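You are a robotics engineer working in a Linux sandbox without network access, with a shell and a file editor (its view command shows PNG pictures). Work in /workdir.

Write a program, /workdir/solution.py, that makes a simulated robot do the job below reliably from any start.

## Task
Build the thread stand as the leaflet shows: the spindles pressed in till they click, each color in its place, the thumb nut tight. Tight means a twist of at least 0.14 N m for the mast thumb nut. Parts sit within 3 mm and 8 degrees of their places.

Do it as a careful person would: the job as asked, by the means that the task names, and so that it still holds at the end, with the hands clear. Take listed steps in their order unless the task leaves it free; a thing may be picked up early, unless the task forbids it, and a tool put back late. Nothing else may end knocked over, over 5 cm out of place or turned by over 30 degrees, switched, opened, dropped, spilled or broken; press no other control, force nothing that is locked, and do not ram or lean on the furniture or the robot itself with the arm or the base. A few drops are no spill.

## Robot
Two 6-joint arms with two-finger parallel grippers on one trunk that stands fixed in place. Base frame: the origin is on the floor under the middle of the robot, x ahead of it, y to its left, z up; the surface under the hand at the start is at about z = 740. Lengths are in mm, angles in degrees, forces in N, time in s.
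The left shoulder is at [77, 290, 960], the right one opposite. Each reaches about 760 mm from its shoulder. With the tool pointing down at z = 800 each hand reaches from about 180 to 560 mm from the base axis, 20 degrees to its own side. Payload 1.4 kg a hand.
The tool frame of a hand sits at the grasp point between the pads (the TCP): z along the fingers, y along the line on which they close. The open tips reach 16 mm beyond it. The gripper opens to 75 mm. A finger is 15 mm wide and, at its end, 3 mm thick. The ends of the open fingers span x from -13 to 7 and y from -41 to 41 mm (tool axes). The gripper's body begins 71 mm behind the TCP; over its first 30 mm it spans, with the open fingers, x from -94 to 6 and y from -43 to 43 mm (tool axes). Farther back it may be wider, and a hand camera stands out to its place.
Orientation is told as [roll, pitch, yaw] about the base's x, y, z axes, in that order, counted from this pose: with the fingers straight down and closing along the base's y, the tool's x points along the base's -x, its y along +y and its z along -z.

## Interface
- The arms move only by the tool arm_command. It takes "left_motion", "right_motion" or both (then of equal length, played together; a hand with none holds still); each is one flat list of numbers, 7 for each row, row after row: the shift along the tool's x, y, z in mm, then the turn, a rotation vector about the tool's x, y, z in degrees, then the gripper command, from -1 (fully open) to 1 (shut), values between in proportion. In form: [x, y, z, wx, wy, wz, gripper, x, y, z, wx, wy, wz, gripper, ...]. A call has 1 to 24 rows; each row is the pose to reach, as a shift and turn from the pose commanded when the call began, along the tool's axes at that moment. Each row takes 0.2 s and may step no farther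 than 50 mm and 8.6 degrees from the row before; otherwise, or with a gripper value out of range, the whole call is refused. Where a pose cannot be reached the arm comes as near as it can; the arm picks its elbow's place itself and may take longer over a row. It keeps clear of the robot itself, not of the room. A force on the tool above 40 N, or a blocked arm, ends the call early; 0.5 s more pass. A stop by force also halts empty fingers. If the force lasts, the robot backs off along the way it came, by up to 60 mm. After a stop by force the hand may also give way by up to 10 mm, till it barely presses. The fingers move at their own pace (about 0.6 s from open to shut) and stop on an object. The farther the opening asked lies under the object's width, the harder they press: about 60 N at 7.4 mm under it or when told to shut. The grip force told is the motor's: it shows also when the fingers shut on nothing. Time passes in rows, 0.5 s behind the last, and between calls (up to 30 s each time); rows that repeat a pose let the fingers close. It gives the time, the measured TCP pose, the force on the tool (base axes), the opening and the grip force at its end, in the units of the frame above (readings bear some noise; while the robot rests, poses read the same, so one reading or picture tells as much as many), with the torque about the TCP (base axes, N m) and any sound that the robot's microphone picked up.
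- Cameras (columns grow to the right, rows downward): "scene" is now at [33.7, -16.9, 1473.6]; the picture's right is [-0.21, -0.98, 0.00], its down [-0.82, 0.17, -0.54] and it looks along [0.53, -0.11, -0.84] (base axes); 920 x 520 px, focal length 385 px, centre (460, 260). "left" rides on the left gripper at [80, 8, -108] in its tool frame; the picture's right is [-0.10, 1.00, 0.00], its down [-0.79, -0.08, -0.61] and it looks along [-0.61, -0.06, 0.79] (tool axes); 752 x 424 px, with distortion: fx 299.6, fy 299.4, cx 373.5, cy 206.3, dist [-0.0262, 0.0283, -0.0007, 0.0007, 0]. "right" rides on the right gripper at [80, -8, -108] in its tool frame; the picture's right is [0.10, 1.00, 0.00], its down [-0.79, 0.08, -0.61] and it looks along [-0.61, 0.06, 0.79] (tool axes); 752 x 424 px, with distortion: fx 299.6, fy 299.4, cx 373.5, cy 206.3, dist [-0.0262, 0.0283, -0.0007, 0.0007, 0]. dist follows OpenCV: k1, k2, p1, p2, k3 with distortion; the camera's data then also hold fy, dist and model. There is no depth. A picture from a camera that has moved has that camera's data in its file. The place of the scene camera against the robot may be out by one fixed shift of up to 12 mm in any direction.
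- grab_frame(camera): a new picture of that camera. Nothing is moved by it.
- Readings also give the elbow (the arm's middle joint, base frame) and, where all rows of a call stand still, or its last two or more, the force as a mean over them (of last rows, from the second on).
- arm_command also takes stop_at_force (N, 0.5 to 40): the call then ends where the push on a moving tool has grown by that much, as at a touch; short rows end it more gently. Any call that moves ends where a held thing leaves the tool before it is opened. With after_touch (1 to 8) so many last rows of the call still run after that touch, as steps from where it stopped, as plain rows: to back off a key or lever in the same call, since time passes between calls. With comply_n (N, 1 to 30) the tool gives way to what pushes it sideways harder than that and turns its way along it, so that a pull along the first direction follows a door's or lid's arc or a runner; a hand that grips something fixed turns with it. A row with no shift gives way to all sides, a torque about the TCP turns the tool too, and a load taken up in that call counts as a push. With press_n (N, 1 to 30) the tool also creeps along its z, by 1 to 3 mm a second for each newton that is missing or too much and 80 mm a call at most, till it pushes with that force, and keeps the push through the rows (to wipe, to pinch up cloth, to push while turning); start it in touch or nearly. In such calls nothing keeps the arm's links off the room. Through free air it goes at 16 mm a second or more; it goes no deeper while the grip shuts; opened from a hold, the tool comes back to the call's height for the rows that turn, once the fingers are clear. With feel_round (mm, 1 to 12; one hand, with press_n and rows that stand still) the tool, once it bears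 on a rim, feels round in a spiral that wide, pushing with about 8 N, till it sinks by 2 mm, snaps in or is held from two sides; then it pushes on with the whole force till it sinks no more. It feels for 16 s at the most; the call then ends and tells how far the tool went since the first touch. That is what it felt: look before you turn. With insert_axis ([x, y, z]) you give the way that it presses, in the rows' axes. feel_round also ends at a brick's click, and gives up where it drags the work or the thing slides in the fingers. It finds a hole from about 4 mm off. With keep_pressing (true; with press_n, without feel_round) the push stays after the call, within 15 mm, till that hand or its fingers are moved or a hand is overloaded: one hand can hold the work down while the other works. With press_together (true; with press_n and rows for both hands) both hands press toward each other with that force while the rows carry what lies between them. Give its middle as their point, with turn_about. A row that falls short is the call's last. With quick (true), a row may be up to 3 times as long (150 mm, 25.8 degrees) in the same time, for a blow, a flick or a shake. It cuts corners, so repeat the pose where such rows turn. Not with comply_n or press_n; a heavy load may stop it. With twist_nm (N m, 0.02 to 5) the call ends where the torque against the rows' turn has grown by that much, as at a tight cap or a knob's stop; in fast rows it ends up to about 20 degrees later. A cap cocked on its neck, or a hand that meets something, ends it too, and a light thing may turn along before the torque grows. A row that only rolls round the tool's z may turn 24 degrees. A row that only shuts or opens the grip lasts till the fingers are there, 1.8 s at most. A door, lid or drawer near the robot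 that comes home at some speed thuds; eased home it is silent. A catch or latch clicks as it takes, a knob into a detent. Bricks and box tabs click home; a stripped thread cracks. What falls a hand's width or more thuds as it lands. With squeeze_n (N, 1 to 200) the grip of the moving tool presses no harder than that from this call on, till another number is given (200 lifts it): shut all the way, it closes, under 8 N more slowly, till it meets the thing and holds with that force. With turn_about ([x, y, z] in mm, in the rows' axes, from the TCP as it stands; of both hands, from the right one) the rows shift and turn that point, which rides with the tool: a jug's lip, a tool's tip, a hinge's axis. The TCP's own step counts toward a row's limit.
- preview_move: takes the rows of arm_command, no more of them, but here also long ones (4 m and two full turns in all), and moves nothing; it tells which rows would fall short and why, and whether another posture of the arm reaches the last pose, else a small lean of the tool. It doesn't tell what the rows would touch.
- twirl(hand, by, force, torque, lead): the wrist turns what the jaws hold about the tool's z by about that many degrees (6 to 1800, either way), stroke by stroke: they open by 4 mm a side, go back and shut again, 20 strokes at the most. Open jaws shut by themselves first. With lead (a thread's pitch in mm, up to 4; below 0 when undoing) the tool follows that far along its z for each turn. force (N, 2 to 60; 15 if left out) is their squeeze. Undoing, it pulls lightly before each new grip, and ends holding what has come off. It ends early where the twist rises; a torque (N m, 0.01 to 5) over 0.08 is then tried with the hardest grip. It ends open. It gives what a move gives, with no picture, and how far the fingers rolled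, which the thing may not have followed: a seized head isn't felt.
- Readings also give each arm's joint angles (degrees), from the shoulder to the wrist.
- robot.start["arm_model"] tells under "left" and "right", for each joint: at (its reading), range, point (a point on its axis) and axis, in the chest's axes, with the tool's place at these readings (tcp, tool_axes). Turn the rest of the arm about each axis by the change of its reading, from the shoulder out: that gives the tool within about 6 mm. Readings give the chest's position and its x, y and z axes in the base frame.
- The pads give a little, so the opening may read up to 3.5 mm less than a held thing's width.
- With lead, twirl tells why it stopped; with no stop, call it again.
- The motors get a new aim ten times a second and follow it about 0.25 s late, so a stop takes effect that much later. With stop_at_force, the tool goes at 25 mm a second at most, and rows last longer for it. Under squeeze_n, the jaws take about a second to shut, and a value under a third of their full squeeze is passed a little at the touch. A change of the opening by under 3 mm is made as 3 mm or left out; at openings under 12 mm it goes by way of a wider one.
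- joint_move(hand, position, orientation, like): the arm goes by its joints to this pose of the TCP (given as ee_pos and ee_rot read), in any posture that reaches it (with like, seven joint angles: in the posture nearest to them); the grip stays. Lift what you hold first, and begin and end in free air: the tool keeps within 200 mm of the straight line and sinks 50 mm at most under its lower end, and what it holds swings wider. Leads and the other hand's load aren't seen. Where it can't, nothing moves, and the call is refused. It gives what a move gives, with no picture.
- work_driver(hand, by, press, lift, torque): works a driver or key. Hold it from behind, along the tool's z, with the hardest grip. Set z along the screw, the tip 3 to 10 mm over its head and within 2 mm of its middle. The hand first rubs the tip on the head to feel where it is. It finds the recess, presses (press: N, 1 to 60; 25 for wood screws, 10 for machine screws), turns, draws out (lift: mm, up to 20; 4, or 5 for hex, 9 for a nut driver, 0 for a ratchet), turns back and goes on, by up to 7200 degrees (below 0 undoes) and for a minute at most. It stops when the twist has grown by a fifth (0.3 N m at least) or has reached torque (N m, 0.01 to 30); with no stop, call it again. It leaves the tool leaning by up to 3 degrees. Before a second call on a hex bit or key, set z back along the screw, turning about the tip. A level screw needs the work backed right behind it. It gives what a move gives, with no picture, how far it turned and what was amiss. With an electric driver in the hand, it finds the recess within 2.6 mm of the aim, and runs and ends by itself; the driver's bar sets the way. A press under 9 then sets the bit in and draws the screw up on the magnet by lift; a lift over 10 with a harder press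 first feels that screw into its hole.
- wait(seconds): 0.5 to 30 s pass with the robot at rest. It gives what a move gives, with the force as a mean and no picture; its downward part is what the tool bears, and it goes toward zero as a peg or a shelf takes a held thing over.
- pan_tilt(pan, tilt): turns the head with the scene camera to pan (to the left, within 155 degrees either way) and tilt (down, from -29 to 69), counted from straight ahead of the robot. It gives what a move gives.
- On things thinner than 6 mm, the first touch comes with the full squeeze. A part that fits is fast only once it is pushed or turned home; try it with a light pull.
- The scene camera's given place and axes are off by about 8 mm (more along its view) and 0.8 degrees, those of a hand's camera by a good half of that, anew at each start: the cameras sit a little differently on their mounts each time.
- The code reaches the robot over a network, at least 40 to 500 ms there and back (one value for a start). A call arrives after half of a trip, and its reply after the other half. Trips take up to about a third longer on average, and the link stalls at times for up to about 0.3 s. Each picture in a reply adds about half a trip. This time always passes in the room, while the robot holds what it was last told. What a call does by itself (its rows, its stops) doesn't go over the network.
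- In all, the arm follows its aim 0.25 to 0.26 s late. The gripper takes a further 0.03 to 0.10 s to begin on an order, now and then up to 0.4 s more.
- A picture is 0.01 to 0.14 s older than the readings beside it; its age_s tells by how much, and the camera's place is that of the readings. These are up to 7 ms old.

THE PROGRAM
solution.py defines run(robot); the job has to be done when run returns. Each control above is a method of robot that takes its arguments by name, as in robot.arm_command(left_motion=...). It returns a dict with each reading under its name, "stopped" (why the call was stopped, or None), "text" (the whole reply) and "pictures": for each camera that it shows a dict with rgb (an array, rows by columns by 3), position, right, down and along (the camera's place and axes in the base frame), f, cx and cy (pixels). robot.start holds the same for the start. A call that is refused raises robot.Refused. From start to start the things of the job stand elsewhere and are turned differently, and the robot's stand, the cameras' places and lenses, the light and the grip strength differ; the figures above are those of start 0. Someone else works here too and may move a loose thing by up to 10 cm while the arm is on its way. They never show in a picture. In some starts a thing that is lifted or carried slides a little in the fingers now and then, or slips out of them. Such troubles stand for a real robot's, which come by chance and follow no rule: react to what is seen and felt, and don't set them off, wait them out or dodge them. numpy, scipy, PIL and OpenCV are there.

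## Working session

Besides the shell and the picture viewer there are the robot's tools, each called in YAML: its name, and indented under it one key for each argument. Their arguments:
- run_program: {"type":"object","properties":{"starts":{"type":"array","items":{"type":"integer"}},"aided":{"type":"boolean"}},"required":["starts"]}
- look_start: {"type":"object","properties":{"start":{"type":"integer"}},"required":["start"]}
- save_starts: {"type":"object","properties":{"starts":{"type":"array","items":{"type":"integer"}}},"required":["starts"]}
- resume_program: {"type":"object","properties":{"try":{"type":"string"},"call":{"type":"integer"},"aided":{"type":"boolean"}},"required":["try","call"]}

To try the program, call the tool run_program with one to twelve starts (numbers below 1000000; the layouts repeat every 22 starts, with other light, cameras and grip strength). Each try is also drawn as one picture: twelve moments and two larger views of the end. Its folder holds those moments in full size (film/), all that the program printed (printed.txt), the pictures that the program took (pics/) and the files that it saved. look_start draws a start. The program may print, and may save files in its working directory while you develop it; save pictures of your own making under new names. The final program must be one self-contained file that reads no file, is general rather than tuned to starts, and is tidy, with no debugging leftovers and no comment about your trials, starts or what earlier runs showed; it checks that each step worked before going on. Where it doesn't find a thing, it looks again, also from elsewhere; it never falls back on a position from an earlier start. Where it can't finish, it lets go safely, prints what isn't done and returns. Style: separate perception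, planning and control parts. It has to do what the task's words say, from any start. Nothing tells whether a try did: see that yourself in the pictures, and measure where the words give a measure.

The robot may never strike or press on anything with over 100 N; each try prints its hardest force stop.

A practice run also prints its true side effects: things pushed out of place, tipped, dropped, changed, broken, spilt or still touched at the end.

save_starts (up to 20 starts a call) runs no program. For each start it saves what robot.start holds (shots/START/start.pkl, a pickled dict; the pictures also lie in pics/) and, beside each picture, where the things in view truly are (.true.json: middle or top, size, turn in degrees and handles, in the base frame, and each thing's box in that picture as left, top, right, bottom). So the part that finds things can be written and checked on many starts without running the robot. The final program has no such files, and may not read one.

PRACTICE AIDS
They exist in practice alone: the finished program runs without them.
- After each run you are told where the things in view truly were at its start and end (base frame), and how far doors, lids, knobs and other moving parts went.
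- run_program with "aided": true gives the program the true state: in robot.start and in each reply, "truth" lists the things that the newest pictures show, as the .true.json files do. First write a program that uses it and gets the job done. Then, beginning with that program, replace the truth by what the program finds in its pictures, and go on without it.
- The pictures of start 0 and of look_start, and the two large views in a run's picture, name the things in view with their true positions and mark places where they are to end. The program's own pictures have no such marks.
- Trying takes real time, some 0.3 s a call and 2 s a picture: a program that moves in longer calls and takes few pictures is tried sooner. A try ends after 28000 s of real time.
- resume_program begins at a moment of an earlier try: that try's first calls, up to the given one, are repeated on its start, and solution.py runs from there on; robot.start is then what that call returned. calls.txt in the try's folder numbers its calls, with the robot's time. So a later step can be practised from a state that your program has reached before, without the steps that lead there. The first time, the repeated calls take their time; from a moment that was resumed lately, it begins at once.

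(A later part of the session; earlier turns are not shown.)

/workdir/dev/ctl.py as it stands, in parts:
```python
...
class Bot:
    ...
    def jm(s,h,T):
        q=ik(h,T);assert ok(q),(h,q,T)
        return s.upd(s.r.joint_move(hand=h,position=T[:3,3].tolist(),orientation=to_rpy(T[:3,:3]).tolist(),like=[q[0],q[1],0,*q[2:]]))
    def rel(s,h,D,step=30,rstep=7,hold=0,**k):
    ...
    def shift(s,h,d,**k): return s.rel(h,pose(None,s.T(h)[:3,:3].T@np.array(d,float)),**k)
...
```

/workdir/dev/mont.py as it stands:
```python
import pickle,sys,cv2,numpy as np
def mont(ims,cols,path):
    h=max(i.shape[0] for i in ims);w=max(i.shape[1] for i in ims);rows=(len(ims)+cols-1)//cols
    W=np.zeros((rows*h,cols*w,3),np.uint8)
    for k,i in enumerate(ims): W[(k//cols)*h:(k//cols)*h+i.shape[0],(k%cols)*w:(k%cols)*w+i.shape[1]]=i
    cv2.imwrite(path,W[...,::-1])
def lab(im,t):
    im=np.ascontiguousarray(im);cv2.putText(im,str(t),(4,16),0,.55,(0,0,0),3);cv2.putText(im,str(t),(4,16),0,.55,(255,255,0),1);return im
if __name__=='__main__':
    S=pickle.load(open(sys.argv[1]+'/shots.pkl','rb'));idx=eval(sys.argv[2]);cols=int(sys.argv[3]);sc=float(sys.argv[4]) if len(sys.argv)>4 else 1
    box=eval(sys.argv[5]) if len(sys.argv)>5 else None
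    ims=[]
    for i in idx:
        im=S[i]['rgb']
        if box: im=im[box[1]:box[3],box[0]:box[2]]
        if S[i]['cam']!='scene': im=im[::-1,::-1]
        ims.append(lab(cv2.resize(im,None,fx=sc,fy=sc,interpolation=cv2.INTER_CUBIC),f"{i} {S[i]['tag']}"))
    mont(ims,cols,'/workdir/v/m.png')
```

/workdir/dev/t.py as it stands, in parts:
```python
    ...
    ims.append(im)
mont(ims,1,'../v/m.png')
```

View /workdir/v/m.png

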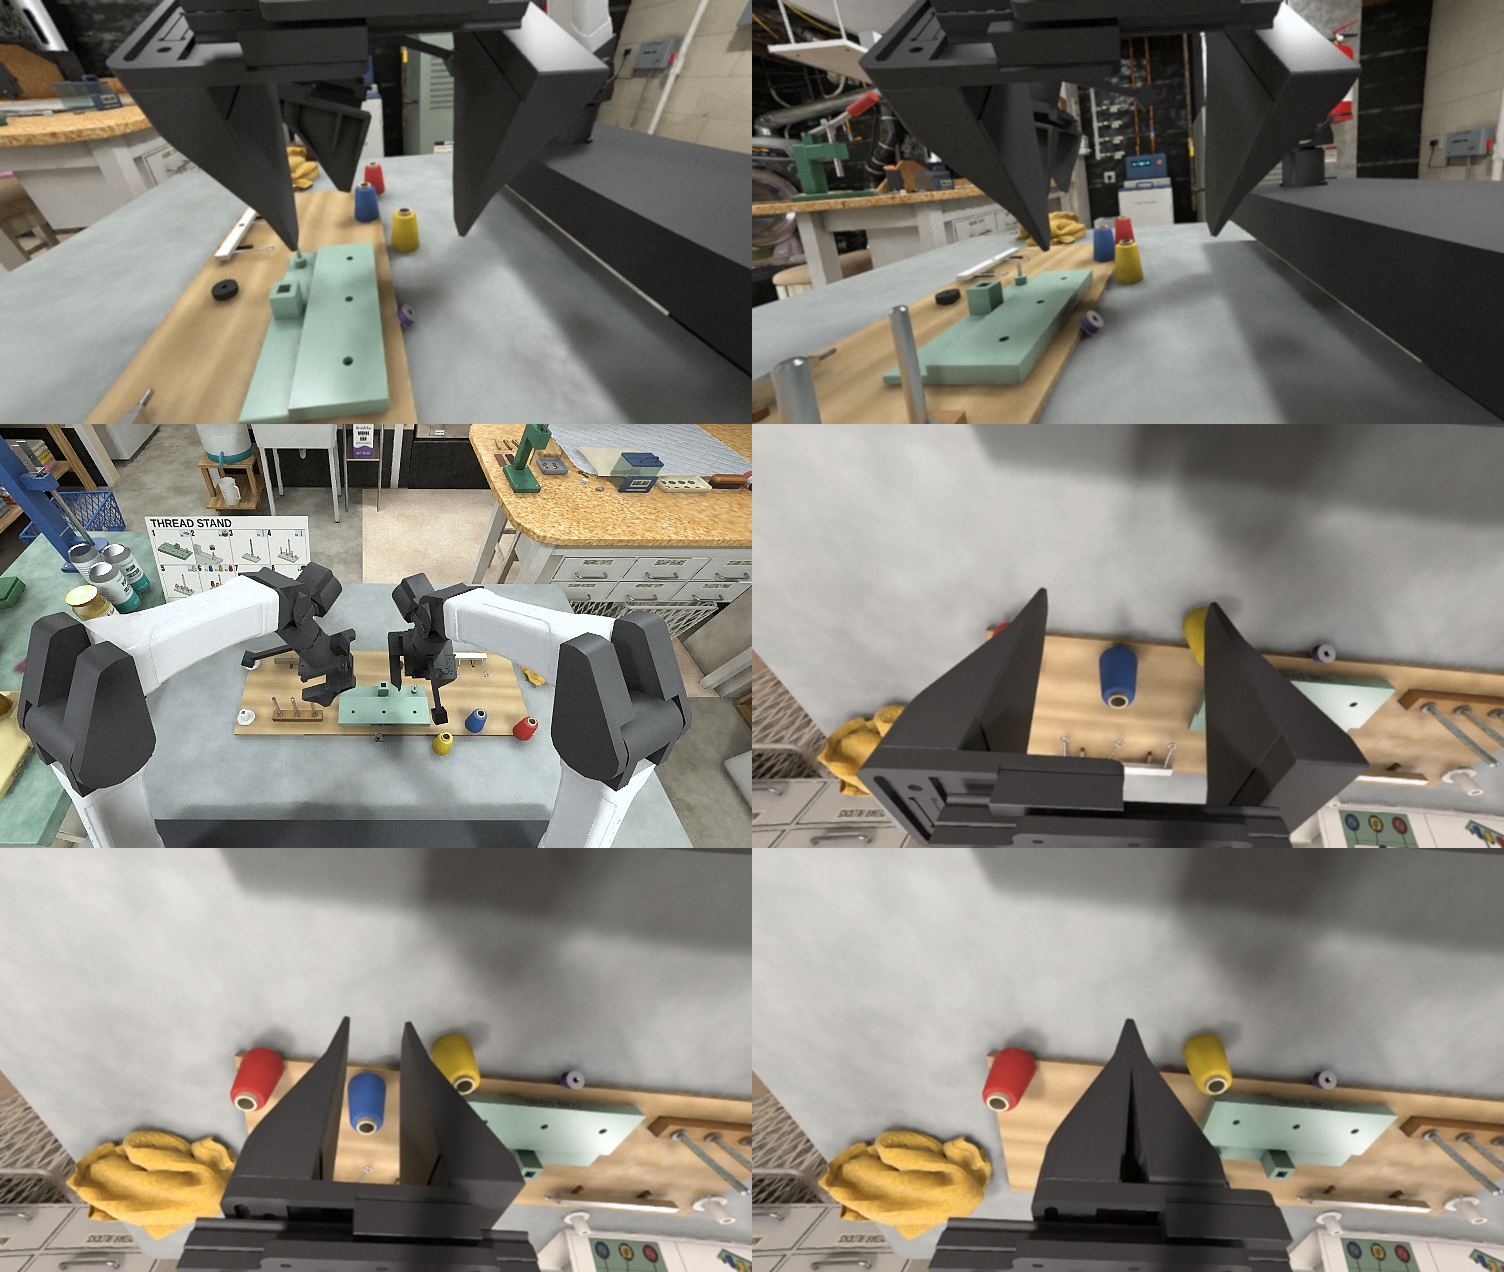

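```bash
mkdir -p /workdir/src; cd /workdir/src; cat > a_geometry.py <<'E'
import numpy as np
from scipy.spatial.transform import Rotation

# ---------------------------------------------------------------- geometry
# Poses are 4x4 matrices. Lengths are in mm, angles in degrees.

X, Y, Z = np.eye(3)


def turn(vector):
    return Rotation.from_rotvec(np.radians(vector)).as_matrix()


def turn_of(R):
    return np.degrees(Rotation.from_matrix(R).as_rotvec())


def pose(R=None, p=(0, 0, 0)):
    T = np.eye(4)
    if R is not None:
        T[:3, :3] = R
    T[:3, 3] = p
    return T


def inverse(T):
    return pose(T[:3, :3].T, -T[:3, :3].T @ T[:3, 3])


def apply(T, points):
    return np.asarray(points, float) @ T[:3, :3].T + T[:3, 3]


def shifted(T, by):
    return pose(T[:3, :3], T[:3, 3] + by)


def nudged(T, twist):
    """T shifted by twist[:3] and turned about its own origin by twist[3:], in the outer axes."""
    return pose(turn(twist[3:]) @ T[:3, :3], T[:3, 3] + twist[:3])


def difference(T, start):
    """The twist that nudges start into T."""
    return np.r_[T[:3, 3] - start[:3, 3], turn_of(T[:3, :3] @ start[:3, :3].T)]


def norm(v):
    return float(np.linalg.norm(v))


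def unit(v):
    v = np.asarray(v, float)
    return v / np.maximum(np.linalg.norm(v, axis=-1, keepdims=True), 1e-9)


def heading(angle):
    return np.array([np.cos(np.radians(angle)), np.sin(np.radians(angle)), 0.0])


def bearing(v):
    return float(np.degrees(np.arctan2(v[1], v[0])))


def wrapped(angle):
    return (angle + 180) % 360 - 180


def angle_between(a, b):
    return float(np.degrees(np.arccos(np.clip(unit(a) @ unit(b), -1, 1))))


def swing(a, b):
    """The shortest rotation that takes direction a to direction b."""
    axis = np.cross(a, b)
    if norm(axis) < 1e-9:
        axis = np.cross(a, X if abs(unit(a)[0]) < 0.9 else Y)
    return turn(unit(axis) * angle_between(a, b))


def skew(v):
    """Cross product matrices of an array of vectors."""
    return np.cross(np.eye(3), np.asarray(v)[..., None, :])
E
cat > c_shapes.py <<'E'
import numpy as np
from scipy.spatial import ConvexHull
from a_geometry import *

# ---------------------------------------------------------------- shapes

SKIN = 0.5


class Shape:
    """A rigid thing: the edges that show in pictures and the convex solids that fill it."""

    def __init__(self):
        self.lines, self.rims, self.flanks, self.solids, self.corners = [], [], [], [], []

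    def hull(self, points):
        points = np.asarray(points, float)
        planes = ConvexHull(points).equations
        self.solids.append(planes[np.unique(planes.round(3), axis=0, return_index=True)[1]])
        self.corners.append(points)
        return self

    def outline(self, points, closed=True):
        points = np.asarray(points, float)
        self.lines += list(zip(points, np.roll(points, -1, 0)))[:None if closed else -1]
        return self

    def rectangle(self, xs, ys, z):
        return self.outline([(xs[i], ys[j], z) for i, j in ((0, 0), (0, 1), (1, 1), (1, 0))])

    def box(self, xs, ys, zs, foot=True):
        for z in zs[0 if foot else 1:]:
            self.rectangle(xs, ys, z)
        for x in xs:
            for y in ys:
                self.outline([(x, y, z) for z in zs], closed=False)
        return self.hull([(x, y, z) for x in xs for y in ys for z in zs])

    def rim(self, radius, z, at=(0, 0)):
        self.rims.append((np.array([*at, z], float), radius))
        return self

    def frustum(self, low, high, at=(0, 0), rims=(True, True)):
        """A round solid about z between two (radius, z) sections."""
        for section, shows in zip((low, high), rims):
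            if shows:
                self.rim(*section, at)
        self.flanks.append((np.array([*at, 0.0]), low, high))
        return self.hull([r * heading(a) + (*at, z) for r, z in (low, high) for a in range(0, 360, 30)])

    def edges(self, eye, spacing):
        """Points on the edges and on the outline as seen from eye, and their directions."""
        lines = list(self.lines)
        for centre, (r0, z0), (r1, z1) in self.flanks:
            sight = eye - centre
            reach = (r0 + (r1 - r0) * (sight[2] - z0) / (z1 - z0)) / max(norm(sight[:2]), 1e-6)
            if abs(reach) < 1:
                for side in (-1, 1):
                    out = heading(bearing(sight) + side * np.degrees(np.arccos(reach)))
                    lines.append((centre + r0 * out + z0 * Z, centre + r1 * out + z1 * Z))
        points, directions = [], []
        for a, b in lines:
            length = norm(b - a)
            count = int(np.clip(length / spacing, 1, 24 + length / 8))
            points.append(a + np.outer((np.arange(count) + 1) / (count + 1), b - a))
            directions.append(np.tile((b - a) / length, (count, 1)))
        for centre, radius in self.rims:
            angles = np.linspace(0, 2 * np.pi, int(np.clip(6.3 * radius / spacing, 10, 60)), endpoint=False)
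            out = np.c_[np.cos(angles), np.sin(angles), 0 * angles]
            points.append(centre + radius * out)
            directions.append(np.cross(Z, out))
        return np.concatenate(points), np.concatenate(directions)

    def hides(self, eye, points, margin=-SKIN):
        """Which of the points lie behind a solid, grown by margin, as seen from eye."""
        hidden = np.zeros(len(points), bool)
        for planes in self.solids:
            outside = planes[:, :3] @ eye + planes[:, 3] - margin
            rate = (points - eye) @ planes[:, :3].T
            reach = -outside / np.where(np.abs(rate) < 1e-9, 1e-9, rate)
            enter = np.where(rate < 0, reach, 0).max(1)
            hidden |= enter < np.where(rate >= 0, reach, 1).min(1).clip(max=1)
        return hidden
E
cat > d_fitting.py <<'E'
import cv2
import numpy as np
from a_geometry import *

# ---------------------------------------------------------------- perception: pictures and shape fitting


class View:
    """A picture, the pose of its camera, and what is known to stand in front of the things."""

    def __init__(self, picture):
        self.rgb = picture["rgb"].astype(np.float32)
        self.smooth = cv2.GaussianBlur(self.rgb, (0, 0), 0.7)
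        self.focal = np.array([picture["f"], picture.get("fy", picture["f"])])
        self.centre = np.array([picture["cx"], picture["cy"]])
        self.distortion = picture.get("dist", np.zeros(5))
        axes = np.c_[picture["right"], picture["down"], picture["along"]]
        self.camera = pose(turn(turn_of(axes)), picture["position"])
        self.blocked = np.zeros(self.rgb.shape[:2], np.uint8)
        self._edge_maps = None

    @property
    def eye(self):
        return self.camera[:3, 3]

    def _distorted(self, xy):
        k1, k2, p1, p2, k3 = self.distortion
        x, y = xy[..., 0], xy[..., 1]
        r2 = np.minimum(x * x + y * y, 4)
        gain = 1 + r2 * (k1 + r2 * (k2 + r2 * k3))
        return np.stack([x * gain + 2 * p1 * x * y + p2 * (r2 + 2 * x * x),
                         y * gain + 2 * p2 * x * y + p1 * (r2 + 2 * y * y)], -1)

    def local(self, points):
        return (np.asarray(points, float) - self.eye) @ self.camera[:3, :3]

    def project(self, points):
        p = self.local(points)
        return self.centre + self.focal * self._distorted((p[..., :2] / np.maximum(p[..., 2:], 1)).clip(-20, 20))

    def ray(self, pixels):
        seen = (np.asarray(pixels, float) - self.centre) / self.focal
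        xy = seen
        for _ in range(6):
            xy = xy + seen - self._distorted(xy)
        return unit(np.concatenate([xy, np.ones_like(xy[..., :1])], -1)) @ self.camera[:3, :3].T

    def on_level(self, pixels, z):
        ray = self.ray(pixels)
        return self.eye + ray * ((z - self.eye[2]) / np.minimum(ray[..., 2:], -1e-3))

    def scale(self, point):
        """Pixels per mm at this point."""
        return self.focal[0] / max(self.local(point)[2], 20)

    def is_free(self, pixels):
        height, width = self.blocked.shape
        u, v = np.rint(pixels).astype(int).T
        inside = (u > 2) & (v > 2) & (u < width - 3) & (v < height - 3)
        return inside & (self.blocked[v.clip(0, height - 1), u.clip(0, width - 1)] == 0)

    def colours(self, pixels):
        pixels = np.asarray(pixels, np.float32)
        grid = pixels.reshape(len(pixels), -1, 2)
        values = cv2.remap(self.smooth, grid, None, cv2.INTER_LINEAR, borderMode=cv2.BORDER_REPLICATE)
        return values.reshape(*pixels.shape[:-1], 3)

    def edge_maps(self):
        """For eight directions, how clear an edge runs across that direction near each pixel (0 to 1)."""
        if self._edge_maps is None:
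            image = np.log(cv2.GaussianBlur(self.rgb, (0, 0), 1.0) + 40)
            du, dv = (cv2.Sobel(image, cv2.CV_32F, i, 1 - i, scale=1 / 8) for i in (1, 0))
            uu, uv, vv = (du * du).sum(2), (du * dv).sum(2), (dv * dv).sum(2)
            maps = []
            for angle in np.arange(8) * np.pi / 8:
                c, s = np.float32(np.cos(angle)), np.float32(np.sin(angle))
                across = c * c * uu + 2 * c * s * uv + s * s * vv
                clear = np.maximum(4 * across - 3 * (uu + vv), 0) / (uu + vv + 0.05 ** 2)
                maps.append(cv2.GaussianBlur(clear, (0, 0), 1.0))
            self._edge_maps = np.array(maps)
        return self._edge_maps


def visible_edges(view, shape, T, others=(), gap=3.0):
    """Edge points of the shape at T that show in the view: own coordinates, pixels, pixel normals."""
    eye = apply(inverse(T), view.eye)
    points, directions = shape.edges(eye, gap / view.scale(T[:3, 3]))
    world = apply(T, points)
    pixels = view.project(world)
    keep = view.is_free(pixels) & (view.local(world)[:, 2] > 20)
    keep[keep] = ~shape.hides(eye, points[keep])
    for other, at in others:
        to_other = inverse(at)
        keep[keep] = ~other.hides(apply(to_other, view.eye), apply(to_other, world[keep]), margin=0.3)
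    along = unit(view.project(world[keep] + 0.1 * directions[keep] @ T[:3, :3].T) - pixels[keep])
    return points[keep], pixels[keep], along[:, ::-1] * (-1, 1)


def edge_candidates(view, pixels, normals, reach, count=4):
    """The clearest edges along each normal: their offsets in pixels and their clearness (0 to 1)."""
    offsets = np.arange(-reach - 1, reach + 1.1, 0.5)
    line = pixels[:, None] + offsets[None, :, None] * normals[:, None]
    aside = normals[:, None, ::-1] * (-1.2, 1.2)
    left, middle, right = (view.colours(line + k * aside) for k in (-1, 0, 1))
    profile = (left + middle + right) / 3
    slope = np.linalg.norm(profile[:, 2:] - profile[:, :-2], axis=2)
    sideways = np.linalg.norm(right - left, axis=2)[:, 1:-1] / 2.4
    contrast = np.maximum(slope - sideways, 0) / (profile[:, 1:-1].mean(2) + 40)
    before, here, after = slope[:, :-2], slope[:, 1:-1], slope[:, 2:]
    clear = (contrast ** 2 / (contrast ** 2 + 0.05 ** 2))[:, 1:-1] * ((here > before) & (here >= after))
    exact = offsets[2:-2] + 0.25 * ((after - before) / np.maximum(2 * here - before - after, 1e-6)).clip(-1, 1)
    best = np.argsort(-clear, axis=1)[:, :count]
    return np.take_along_axis(exact, best, 1), np.take_along_axis(clear, best, 1)


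def pixel_rates(view, T, points, normals):
    """How far the points move along their normals, in pixels, for each part of a twist of T."""
    arms = points @ T[:3, :3].T
    p = view.local(arms + T[:3, 3])
    n = normals * view.focal / p[:, 2:]
    rate = np.c_[n, -(n * p[:, :2]).sum(1) / p[:, 2]] @ view.camera[:3, :3].T
    return np.c_[rate, np.radians(np.cross(arms, rate))]


def best_shift(view, pixels, normals, reach, stride=1):
    """The shift of the picture points that lays them best on edges, and the mean clearness there."""
    maps = view.edge_maps()
    steps = np.arange(-reach, reach + 1, stride)
    bins = np.rint(np.arctan2(normals[:, 1], normals[:, 0]) * 8 / np.pi).astype(int) % 8
    u, v = np.rint(pixels).astype(int).T
    u = (u[:, None, None] + steps[None, None]).clip(0, maps.shape[2] - 1)
    v = (v[:, None, None] + steps[None, :, None]).clip(0, maps.shape[1] - 1)
    score = (maps[bins[:, None, None], v, u] * (view.blocked[v, u] == 0)).mean(0)
    row, column = np.unravel_index(score.argmax(), score.shape)
    return np.array([steps[column], steps[row]], float), float(score.max())


def slid(view, T, shift, about=None):
    """T moved across the line of sight, so that its picture moves by shift."""
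    point = T[:3, 3] if about is None else about
    return shifted(T, view.camera[:3, :2] @ (shift / view.scale(point)))


def certainty(shift, angle):
    """The information matrix of a pose known within these spreads (numbers or triples)."""
    return np.diag(np.r_[np.ones(3) / shift, np.ones(3) / angle] ** 2)


class Fit:
    """A fitted pose. evidence is the information from the pictures; support the share of edges found."""

    def __init__(self, T, evidence, support, count):
        self.T, self.evidence, self.support, self.count = T, evidence, support, count


def fit_shape(views, shape, start, prior, others=(), expected=None, blurs=(4, 2, 1, 0.6), gap=3.0):
    """Moves the shape from start till its edges lie on those in the views; prior holds it near expected."""
    T = start
    expected = start if expected is None else expected
    evidence, support, count = np.zeros((6, 6)), 0.0, 0
    for blur in blurs:
        rates, offsets, clear = [], [], []
        for view in views:
            points, pixels, normals = visible_edges(view, shape, T, others, gap)
            if len(points):
                found = edge_candidates(view, pixels, normals, int(2.5 * blur + 1.5))
                rates.append(pixel_rates(view, T, points, normals))
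                offsets.append(found[0])
                clear.append(found[1])
        if not rates:
            return Fit(T, np.zeros((6, 6)), 0.0, 0)
        rates, offsets, clear = map(np.concatenate, (rates, offsets, clear))
        count, away, twist = len(rates), difference(T, expected), np.zeros(6)
        for _ in range(5):
            miss = offsets - (rates @ twist)[:, None]
            likely = clear * np.exp(-0.5 * (miss / blur) ** 2)
            share = likely / (likely.sum(1, keepdims=True) + 0.15)
            weighted = rates.T * share.sum(1) / (blur ** 2 * (1 + count / 150))
            evidence = weighted @ rates
            wanted = (share * offsets).sum(1) / (share.sum(1) + 1e-9)
            twist = np.linalg.solve(evidence + prior, weighted @ wanted - prior @ away)
        T = nudged(T, twist)
        support = float((clear * np.exp(-0.5 * (miss / 0.8) ** 2)).max(1).mean())
    return Fit(T, evidence, support, count)
E
cat > ../dev/dbg.py <<'E'
import sys,pickle,cv2,numpy as np
sys.path[:0]=['/workdir/src','/workdir/dev']
from a_geometry import *
from c_shapes import *
from d_fitting import *
from mont import mont,lab
np.set_printoptions(precision=2,suppress=True,linewidth=170)
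def draw(view,items,scale=1.,box=None,flip=True,text='',others=()):
    im=view.rgb.clip(0,255).astype(np.uint8)
    if box is None: box=(0,0,im.shape[1],im.shape[0])
    x0,y0,x1,y1=[int(v) for v in box]
    im=cv2.copyMakeBorder(im,400,400,400,400,cv2.BORDER_CONSTANT)[y0+400:y1+400,x0+400:x1+400]
    im=cv2.resize(im,None,fx=scale,fy=scale,interpolation=cv2.INTER_CUBIC)
    cols=[(255,0,0),(0,255,255),(255,0,255),(0,255,0),(255,255,0)]
    for k,(shape,T) in enumerate(items):
        p,px,n=visible_edges(view,shape,T,others)
        for u,v in (px-(x0,y0)+.5)*scale-.5: cv2.circle(im,(int(round(u*4)),int(round(v*4))),3,cols[k%5],-1,cv2.LINE_AA,2)
    if flip: im=im[::-1,::-1]
    return lab(im,text)
def around(view,p,r):
    u,v=view.project(np.array(p,float));return (int(u-r),int(v-r),int(u-r)+2*r,int(v-r)+2*r)
E
cat > ../dev/fingers.py <<'E'
from dbg import *
S=pickle.load(open('../runs/006_start20/shots.pkl','rb'))
ims=[]
for i in (1,3):
    im=cv2.resize((255*(S[i]['rgb'][150:,90:650]/255.)**.55).astype(np.uint8),None,fx=3,fy=3,interpolation=cv2.INTER_CUBIC)
    for x in range(100,650,50): cv2.putText(im,str(x),(3*(x-90)+3,12),0,.45,(255,0,0),1);cv2.line(im,(3*(x-90),0),(3*(x-90),18),(255,0,0))
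    for y in range(175,424,25): cv2.putText(im,str(y),(0,3*(y-150)),0,.45,(255,0,0),1);cv2.line(im,(0,3*(y-150)),(40,3*(y-150)),(255,0,0))
    ims.append(im)
mont(ims,1,'../v/m.png')
E
cd ../dev; python3 fingers.py
```

```text
(no output)
```

View /workdir/v/m.png

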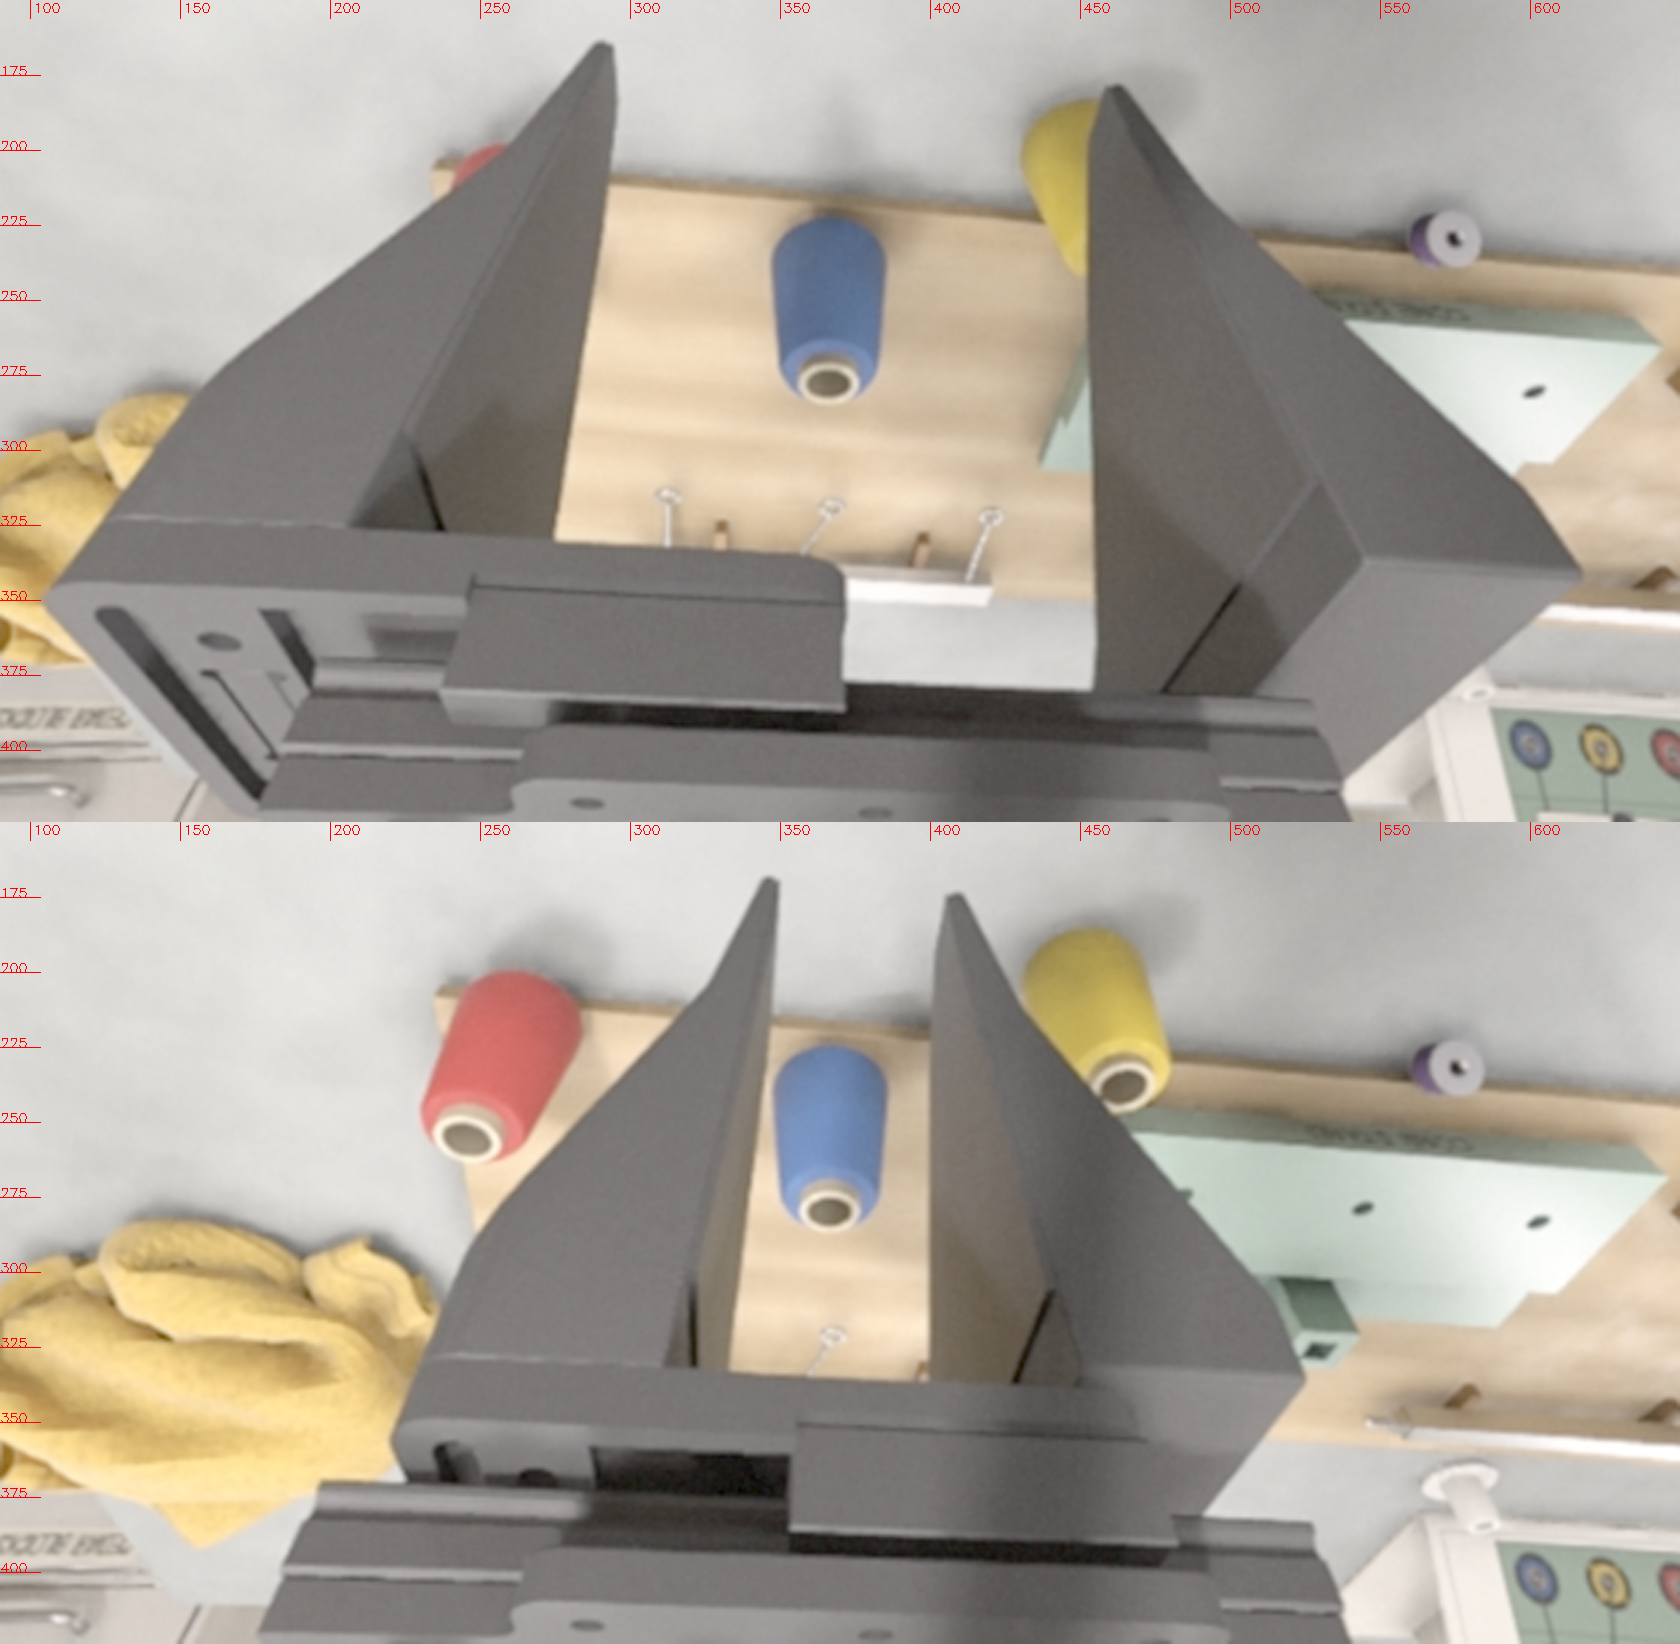

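```bash
cd /workdir/dev; cat > fingers.py <<'E'
from dbg import *
from scipy.optimize import least_squares
S=pickle.load(open('../runs/006_start20/shots.pkl','rb'))
def mount(s):
    a=unit([-.6093,-.0600*s,.7906]);r=unit([-.0977*s,.9952,0]);d=unit(np.cross(a,r));r=np.cross(d,a)
    return pose(np.c_[r,d,a],[81.2,7.3*s,-107.9])
v=View(S[1]);v.camera=mount(-1)
f=lambda p,o:np.array([(p[0]+.5)/3-.5+90,(p[1]-o+.5)/3-.5+150])
A={-1:[((596,42),(764,877)),((611,45),(779,880)),((618,95),(777,935)),((505,150),(708,987)),((215,372),(472,1247)),((45,598),(391,1440)),((412,432),(694,1280))],
 1:[((1124,87),(963,894)),((1104,88),(945,896)),((1089,145),(936,950)),((1200,192),(1022,1003)),((1522,482),(1270,1293)),((1582,575),(1306,1378)),((1316,482),(1052,1290))]}
print([S[i]['read']['right_grip_width'] for i in (1,2,3,4)])
w=[S[i]['read']['right_grip_width'] for i in (1,3)]
for s in A:
    for a,b in A[s]:
        r=least_squares(lambda p:np.r_[v.project(p+s*Y*w[0]/2)-f(a,0),v.project(p+s*Y*w[1]/2)-f(b,822)],[0,0,0.]);print(s,r.x,r.fun)
E
python3 fingers.py
```

```text
[75.0, 49.9, 25.1, 0.0]
-1 [11.35 -1.06  9.08] [ 0.01 -0.18 -0.02  0.18]
-1 [11.26  1.22  8.75] [ 0.01 -0.18 -0.01  0.18]
-1 [1.06 1.36 9.93] [-0.07  0.85  0.07 -0.86]
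-1 [ 11.75  -5.87 -19.13] [ 0.01 -0.13 -0.01  0.13]
-1 [  4.8  -25.07 -52.02] [-0.36  6.09  0.4  -6.2 ]
-1 [  8.85 -23.31 -74.52] [-0.03  1.27  0.06 -1.33]
-1 [ 10.57  -2.03 -59.81] [-0.09  1.43  0.09 -1.45]
1 [11.75  3.9   8.34] [ 0.02 -0.21 -0.02  0.21]
1 [10.26  1.53  9.92] [ 0.01 -0.08 -0.01  0.08]
1 [0.37 1.59 8.97] [ 0.06 -0.77 -0.06  0.76]
1 [  8.06  10.64 -12.22] [-0.04  0.46  0.04 -0.46]
1 [ 11.26  26.79 -58.4 ] [-0.04  0.67  0.04 -0.66]
1 [ 11.36  26.59 -67.25] [ 0.03 -0.47 -0.02  0.47]
1 [ 12.1    5.24 -60.16] [-0.01  0.11  0.01 -0.11]
```

```bash
cd /workdir/dev; cat >> dbg.py <<'E'
def refine(make,g,groups,prior,gsig=3.,blurs=(2,1,.7,.6,.6),others=lambda T:(),gap=3.):
    """make(g,view)->Shape; groups: list of [views,T,expected]; joint fit of the shape numbers g (dict) and the poses"""
    names=list(g);g0=np.array([g[n] for n in names],float);x=g0.copy();K=len(x)
    for blur in blurs:
        H=np.eye(K)/gsig**2;b=-(x-g0)/gsig**2;back=[];rs=[]
        for grp in groups:
            views,T,exp=grp[:3];Js=[];Os=[];Cs=[]
            for v in views:
                sh=make(dict(zip(names,x)),v);eye=apply(inverse(T),v.eye);sp=gap/v.scale(T[:3,3])
                P0,_=sh.edges(eye,sp);p,px,n=visible_edges(v,sh,T,others(T),gap)
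                if len(p)<3: continue
                idx=np.array([np.argmin(((P0-q)**2).sum(1)) for q in p]);J=np.zeros((len(p),K))
                for k in range(K):
                    y=x.copy();y[k]+=1e-4;P1,_=make(dict(zip(names,y)),v).edges(eye,sp)
                    if len(P1)==len(P0): J[:,k]=((v.project(apply(T,P1[idx]))-px)*n).sum(1)/1e-4
                o,c=edge_candidates(v,px,n,int(2.5*blur+1.5));Js.append(np.c_[J,pixel_rates(v,T,p,n)]);Os.append(o);Cs.append(c)
            if not Js: back.append(None);continue
            J,o,c=map(np.concatenate,(Js,Os,Cs));l=c*np.exp(-.5*(o/blur)**2);sh_=l/(l.sum(1,keepdims=True)+.15);w=sh_.sum(1)/blur**2;m=(sh_*o).sum(1)/(sh_.sum(1)+1e-9)
            rs.append((np.sum(w*m*m)/w.sum())**.5)
            A=(J.T*w)@J;r=(J.T*w)@m;A[K:,K:]+=prior;r[K:]-=prior@difference(T,exp);Ai=np.linalg.inv(A[K:,K:])
            H+=A[:K,:K]-A[:K,K:]@Ai@A[K:,:K];b+=r[:K]-A[:K,K:]@Ai@r[K:];back.append((Ai,A[K:,:K],r[K:]))
        dx=np.linalg.solve(H,b);x+=dx
        for grp,bk in zip(groups,back):
            if bk: grp[1]=nudged(grp[1],bk[0]@(bk[2]-bk[1]@dx))
    sd=np.sqrt(np.diag(np.linalg.inv(H)))
    print('rms',np.round(np.mean(rs),2),' '.join(f'{n}={a:.2f}({s:.2f})' for n,a,s in zip(names,x,sd)))
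    return dict(zip(names,x))
def mount(s):
    a=unit([-.6093,-.0600*s,.7906]);r=unit([-.0977*s,.9952,0]);d=unit(np.cross(a,r));r=np.cross(d,a)
    return pose(np.c_[r,d,a],[81.2,7.3*s,-107.9])
E
cat > fingers.py <<'E'
from dbg import *
import glob
g=dict(ax=11.2,ay=2.5,az=8.8,bx=.7,bz=9.5,kx=10.5,ky=8,kz=-15,mx=11.3,my=25.3,mz=-58,lx=-50,ly=2,cx=11.3,cy=25.2)
def make(g,v):
    s=Shape();G=type('G',(),g)
    for k in(-1,1):
        P=lambda x,y,z:(x,k*(y+v.w/2),z)
        s.outline([P(G.cx,G.cy,-67),P(G.mx,G.my,G.mz),P(G.kx,G.ky,G.kz),P(G.ax,G.ay,G.az),P(G.ax,0,G.az),P(G.bx,0,G.bz),P(G.lx,G.ly,-50)],closed=False)
    return s
groups=[]
def add(pics,h,ws):
    vs=[]
    for p,w in zip(pics,ws):
        v=View(p);v.camera=mount(1 if h=='left' else -1);v.w=w;vs.append(v)
    sh=make(g,vs[0]);_,px,n=visible_edges(vs[0],sh,np.eye(4));d,sc=best_shift(vs[0],px,n,24)
    T=slid(vs[0],np.eye(4),d);f=fit_shape(vs[:1],sh,T,certainty(5,.7),expected=np.eye(4),blurs=(6,4,2,1))
    groups.append([vs,f.T,np.eye(4),h,f.support])
for r in(20,11):
    S=pickle.load(open(f'../runs/006_start{r}/shots.pkl','rb'))
    for h,i in(('right',1),('left',39)): add(S[i:i+3],h,[p['read'][h+'_grip_width'] for p in S[i:i+3]])
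for f in sorted(glob.glob('../shots/*/start.pkl')):
    d=pickle.load(open(f,'rb'))
    for h in('left','right'): add([d['pictures'][h]],h,[d[h+'_grip_width']])
print(np.array([x[4] for x in groups]))
groups=[x for x in groups if x[4]>.35]
g=refine(make,g,groups,certainty(3,.4),gsig=6,blurs=(3,2,2,1,1,.7,.6,.6))
for h in('left','right'):
    D=np.array([difference(x[1],np.eye(4)) for x in groups if x[3]==h]);print(h,len(D),D.mean(0),D.std(0))
mont([draw(v,[(make(g,v),x[1])],2,(90,140,650,424),False) for v,x in[(groups[0][0][0],groups[0]),(groups[1][0][2],groups[1]),(groups[8][0][0],groups[8])]],1,'../v/m.png')
E
time python3 fingers.py
```

```text
[0.74 0.76 0.78 0.77 0.73 0.74 0.73 0.77 0.43 0.78 0.76 0.77 0.75 0.73 0.8  0.77 0.72 0.76 0.73 0.77 0.77 0.75 0.75 0.79 0.72 0.75 0.77 0.76 0.78 0.76 0.77 0.77 0.76
 0.77 0.71 0.74 0.77 0.77 0.74 0.74 0.78 0.75 0.76 0.77 0.76 0.78 0.74 0.77 0.75 0.74 0.77 0.78 0.76 0.78 0.74 0.79 0.79 0.77 0.74 0.76]
rms 0.33 ax=7.62(0.38) ay=2.85(0.03) az=15.76(0.38) bx=-6.00(0.39) bz=14.80(0.38) kx=7.35(0.39) ky=7.83(0.04) kz=-10.68(0.39) mx=8.46(0.39) my=23.50(0.07) mz=-51.00(0.38) lx=-60.41(0.56) ly=2.57(0.06) cx=14.34(0.42) cy=19.19(0.13)
left 30 [ 0.02 -1.25 -0.43 -0.14  0.   -0.29] [3.29 2.68 5.16 0.34 0.28 0.37]
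right 30 [ 0.87  0.89 -1.53  0.27 -0.01  0.26] [3.19 2.93 4.39 0.26 0.25 0.36]
real	0m8.528s
user	0m7.071s
sys	0m1.534s
```

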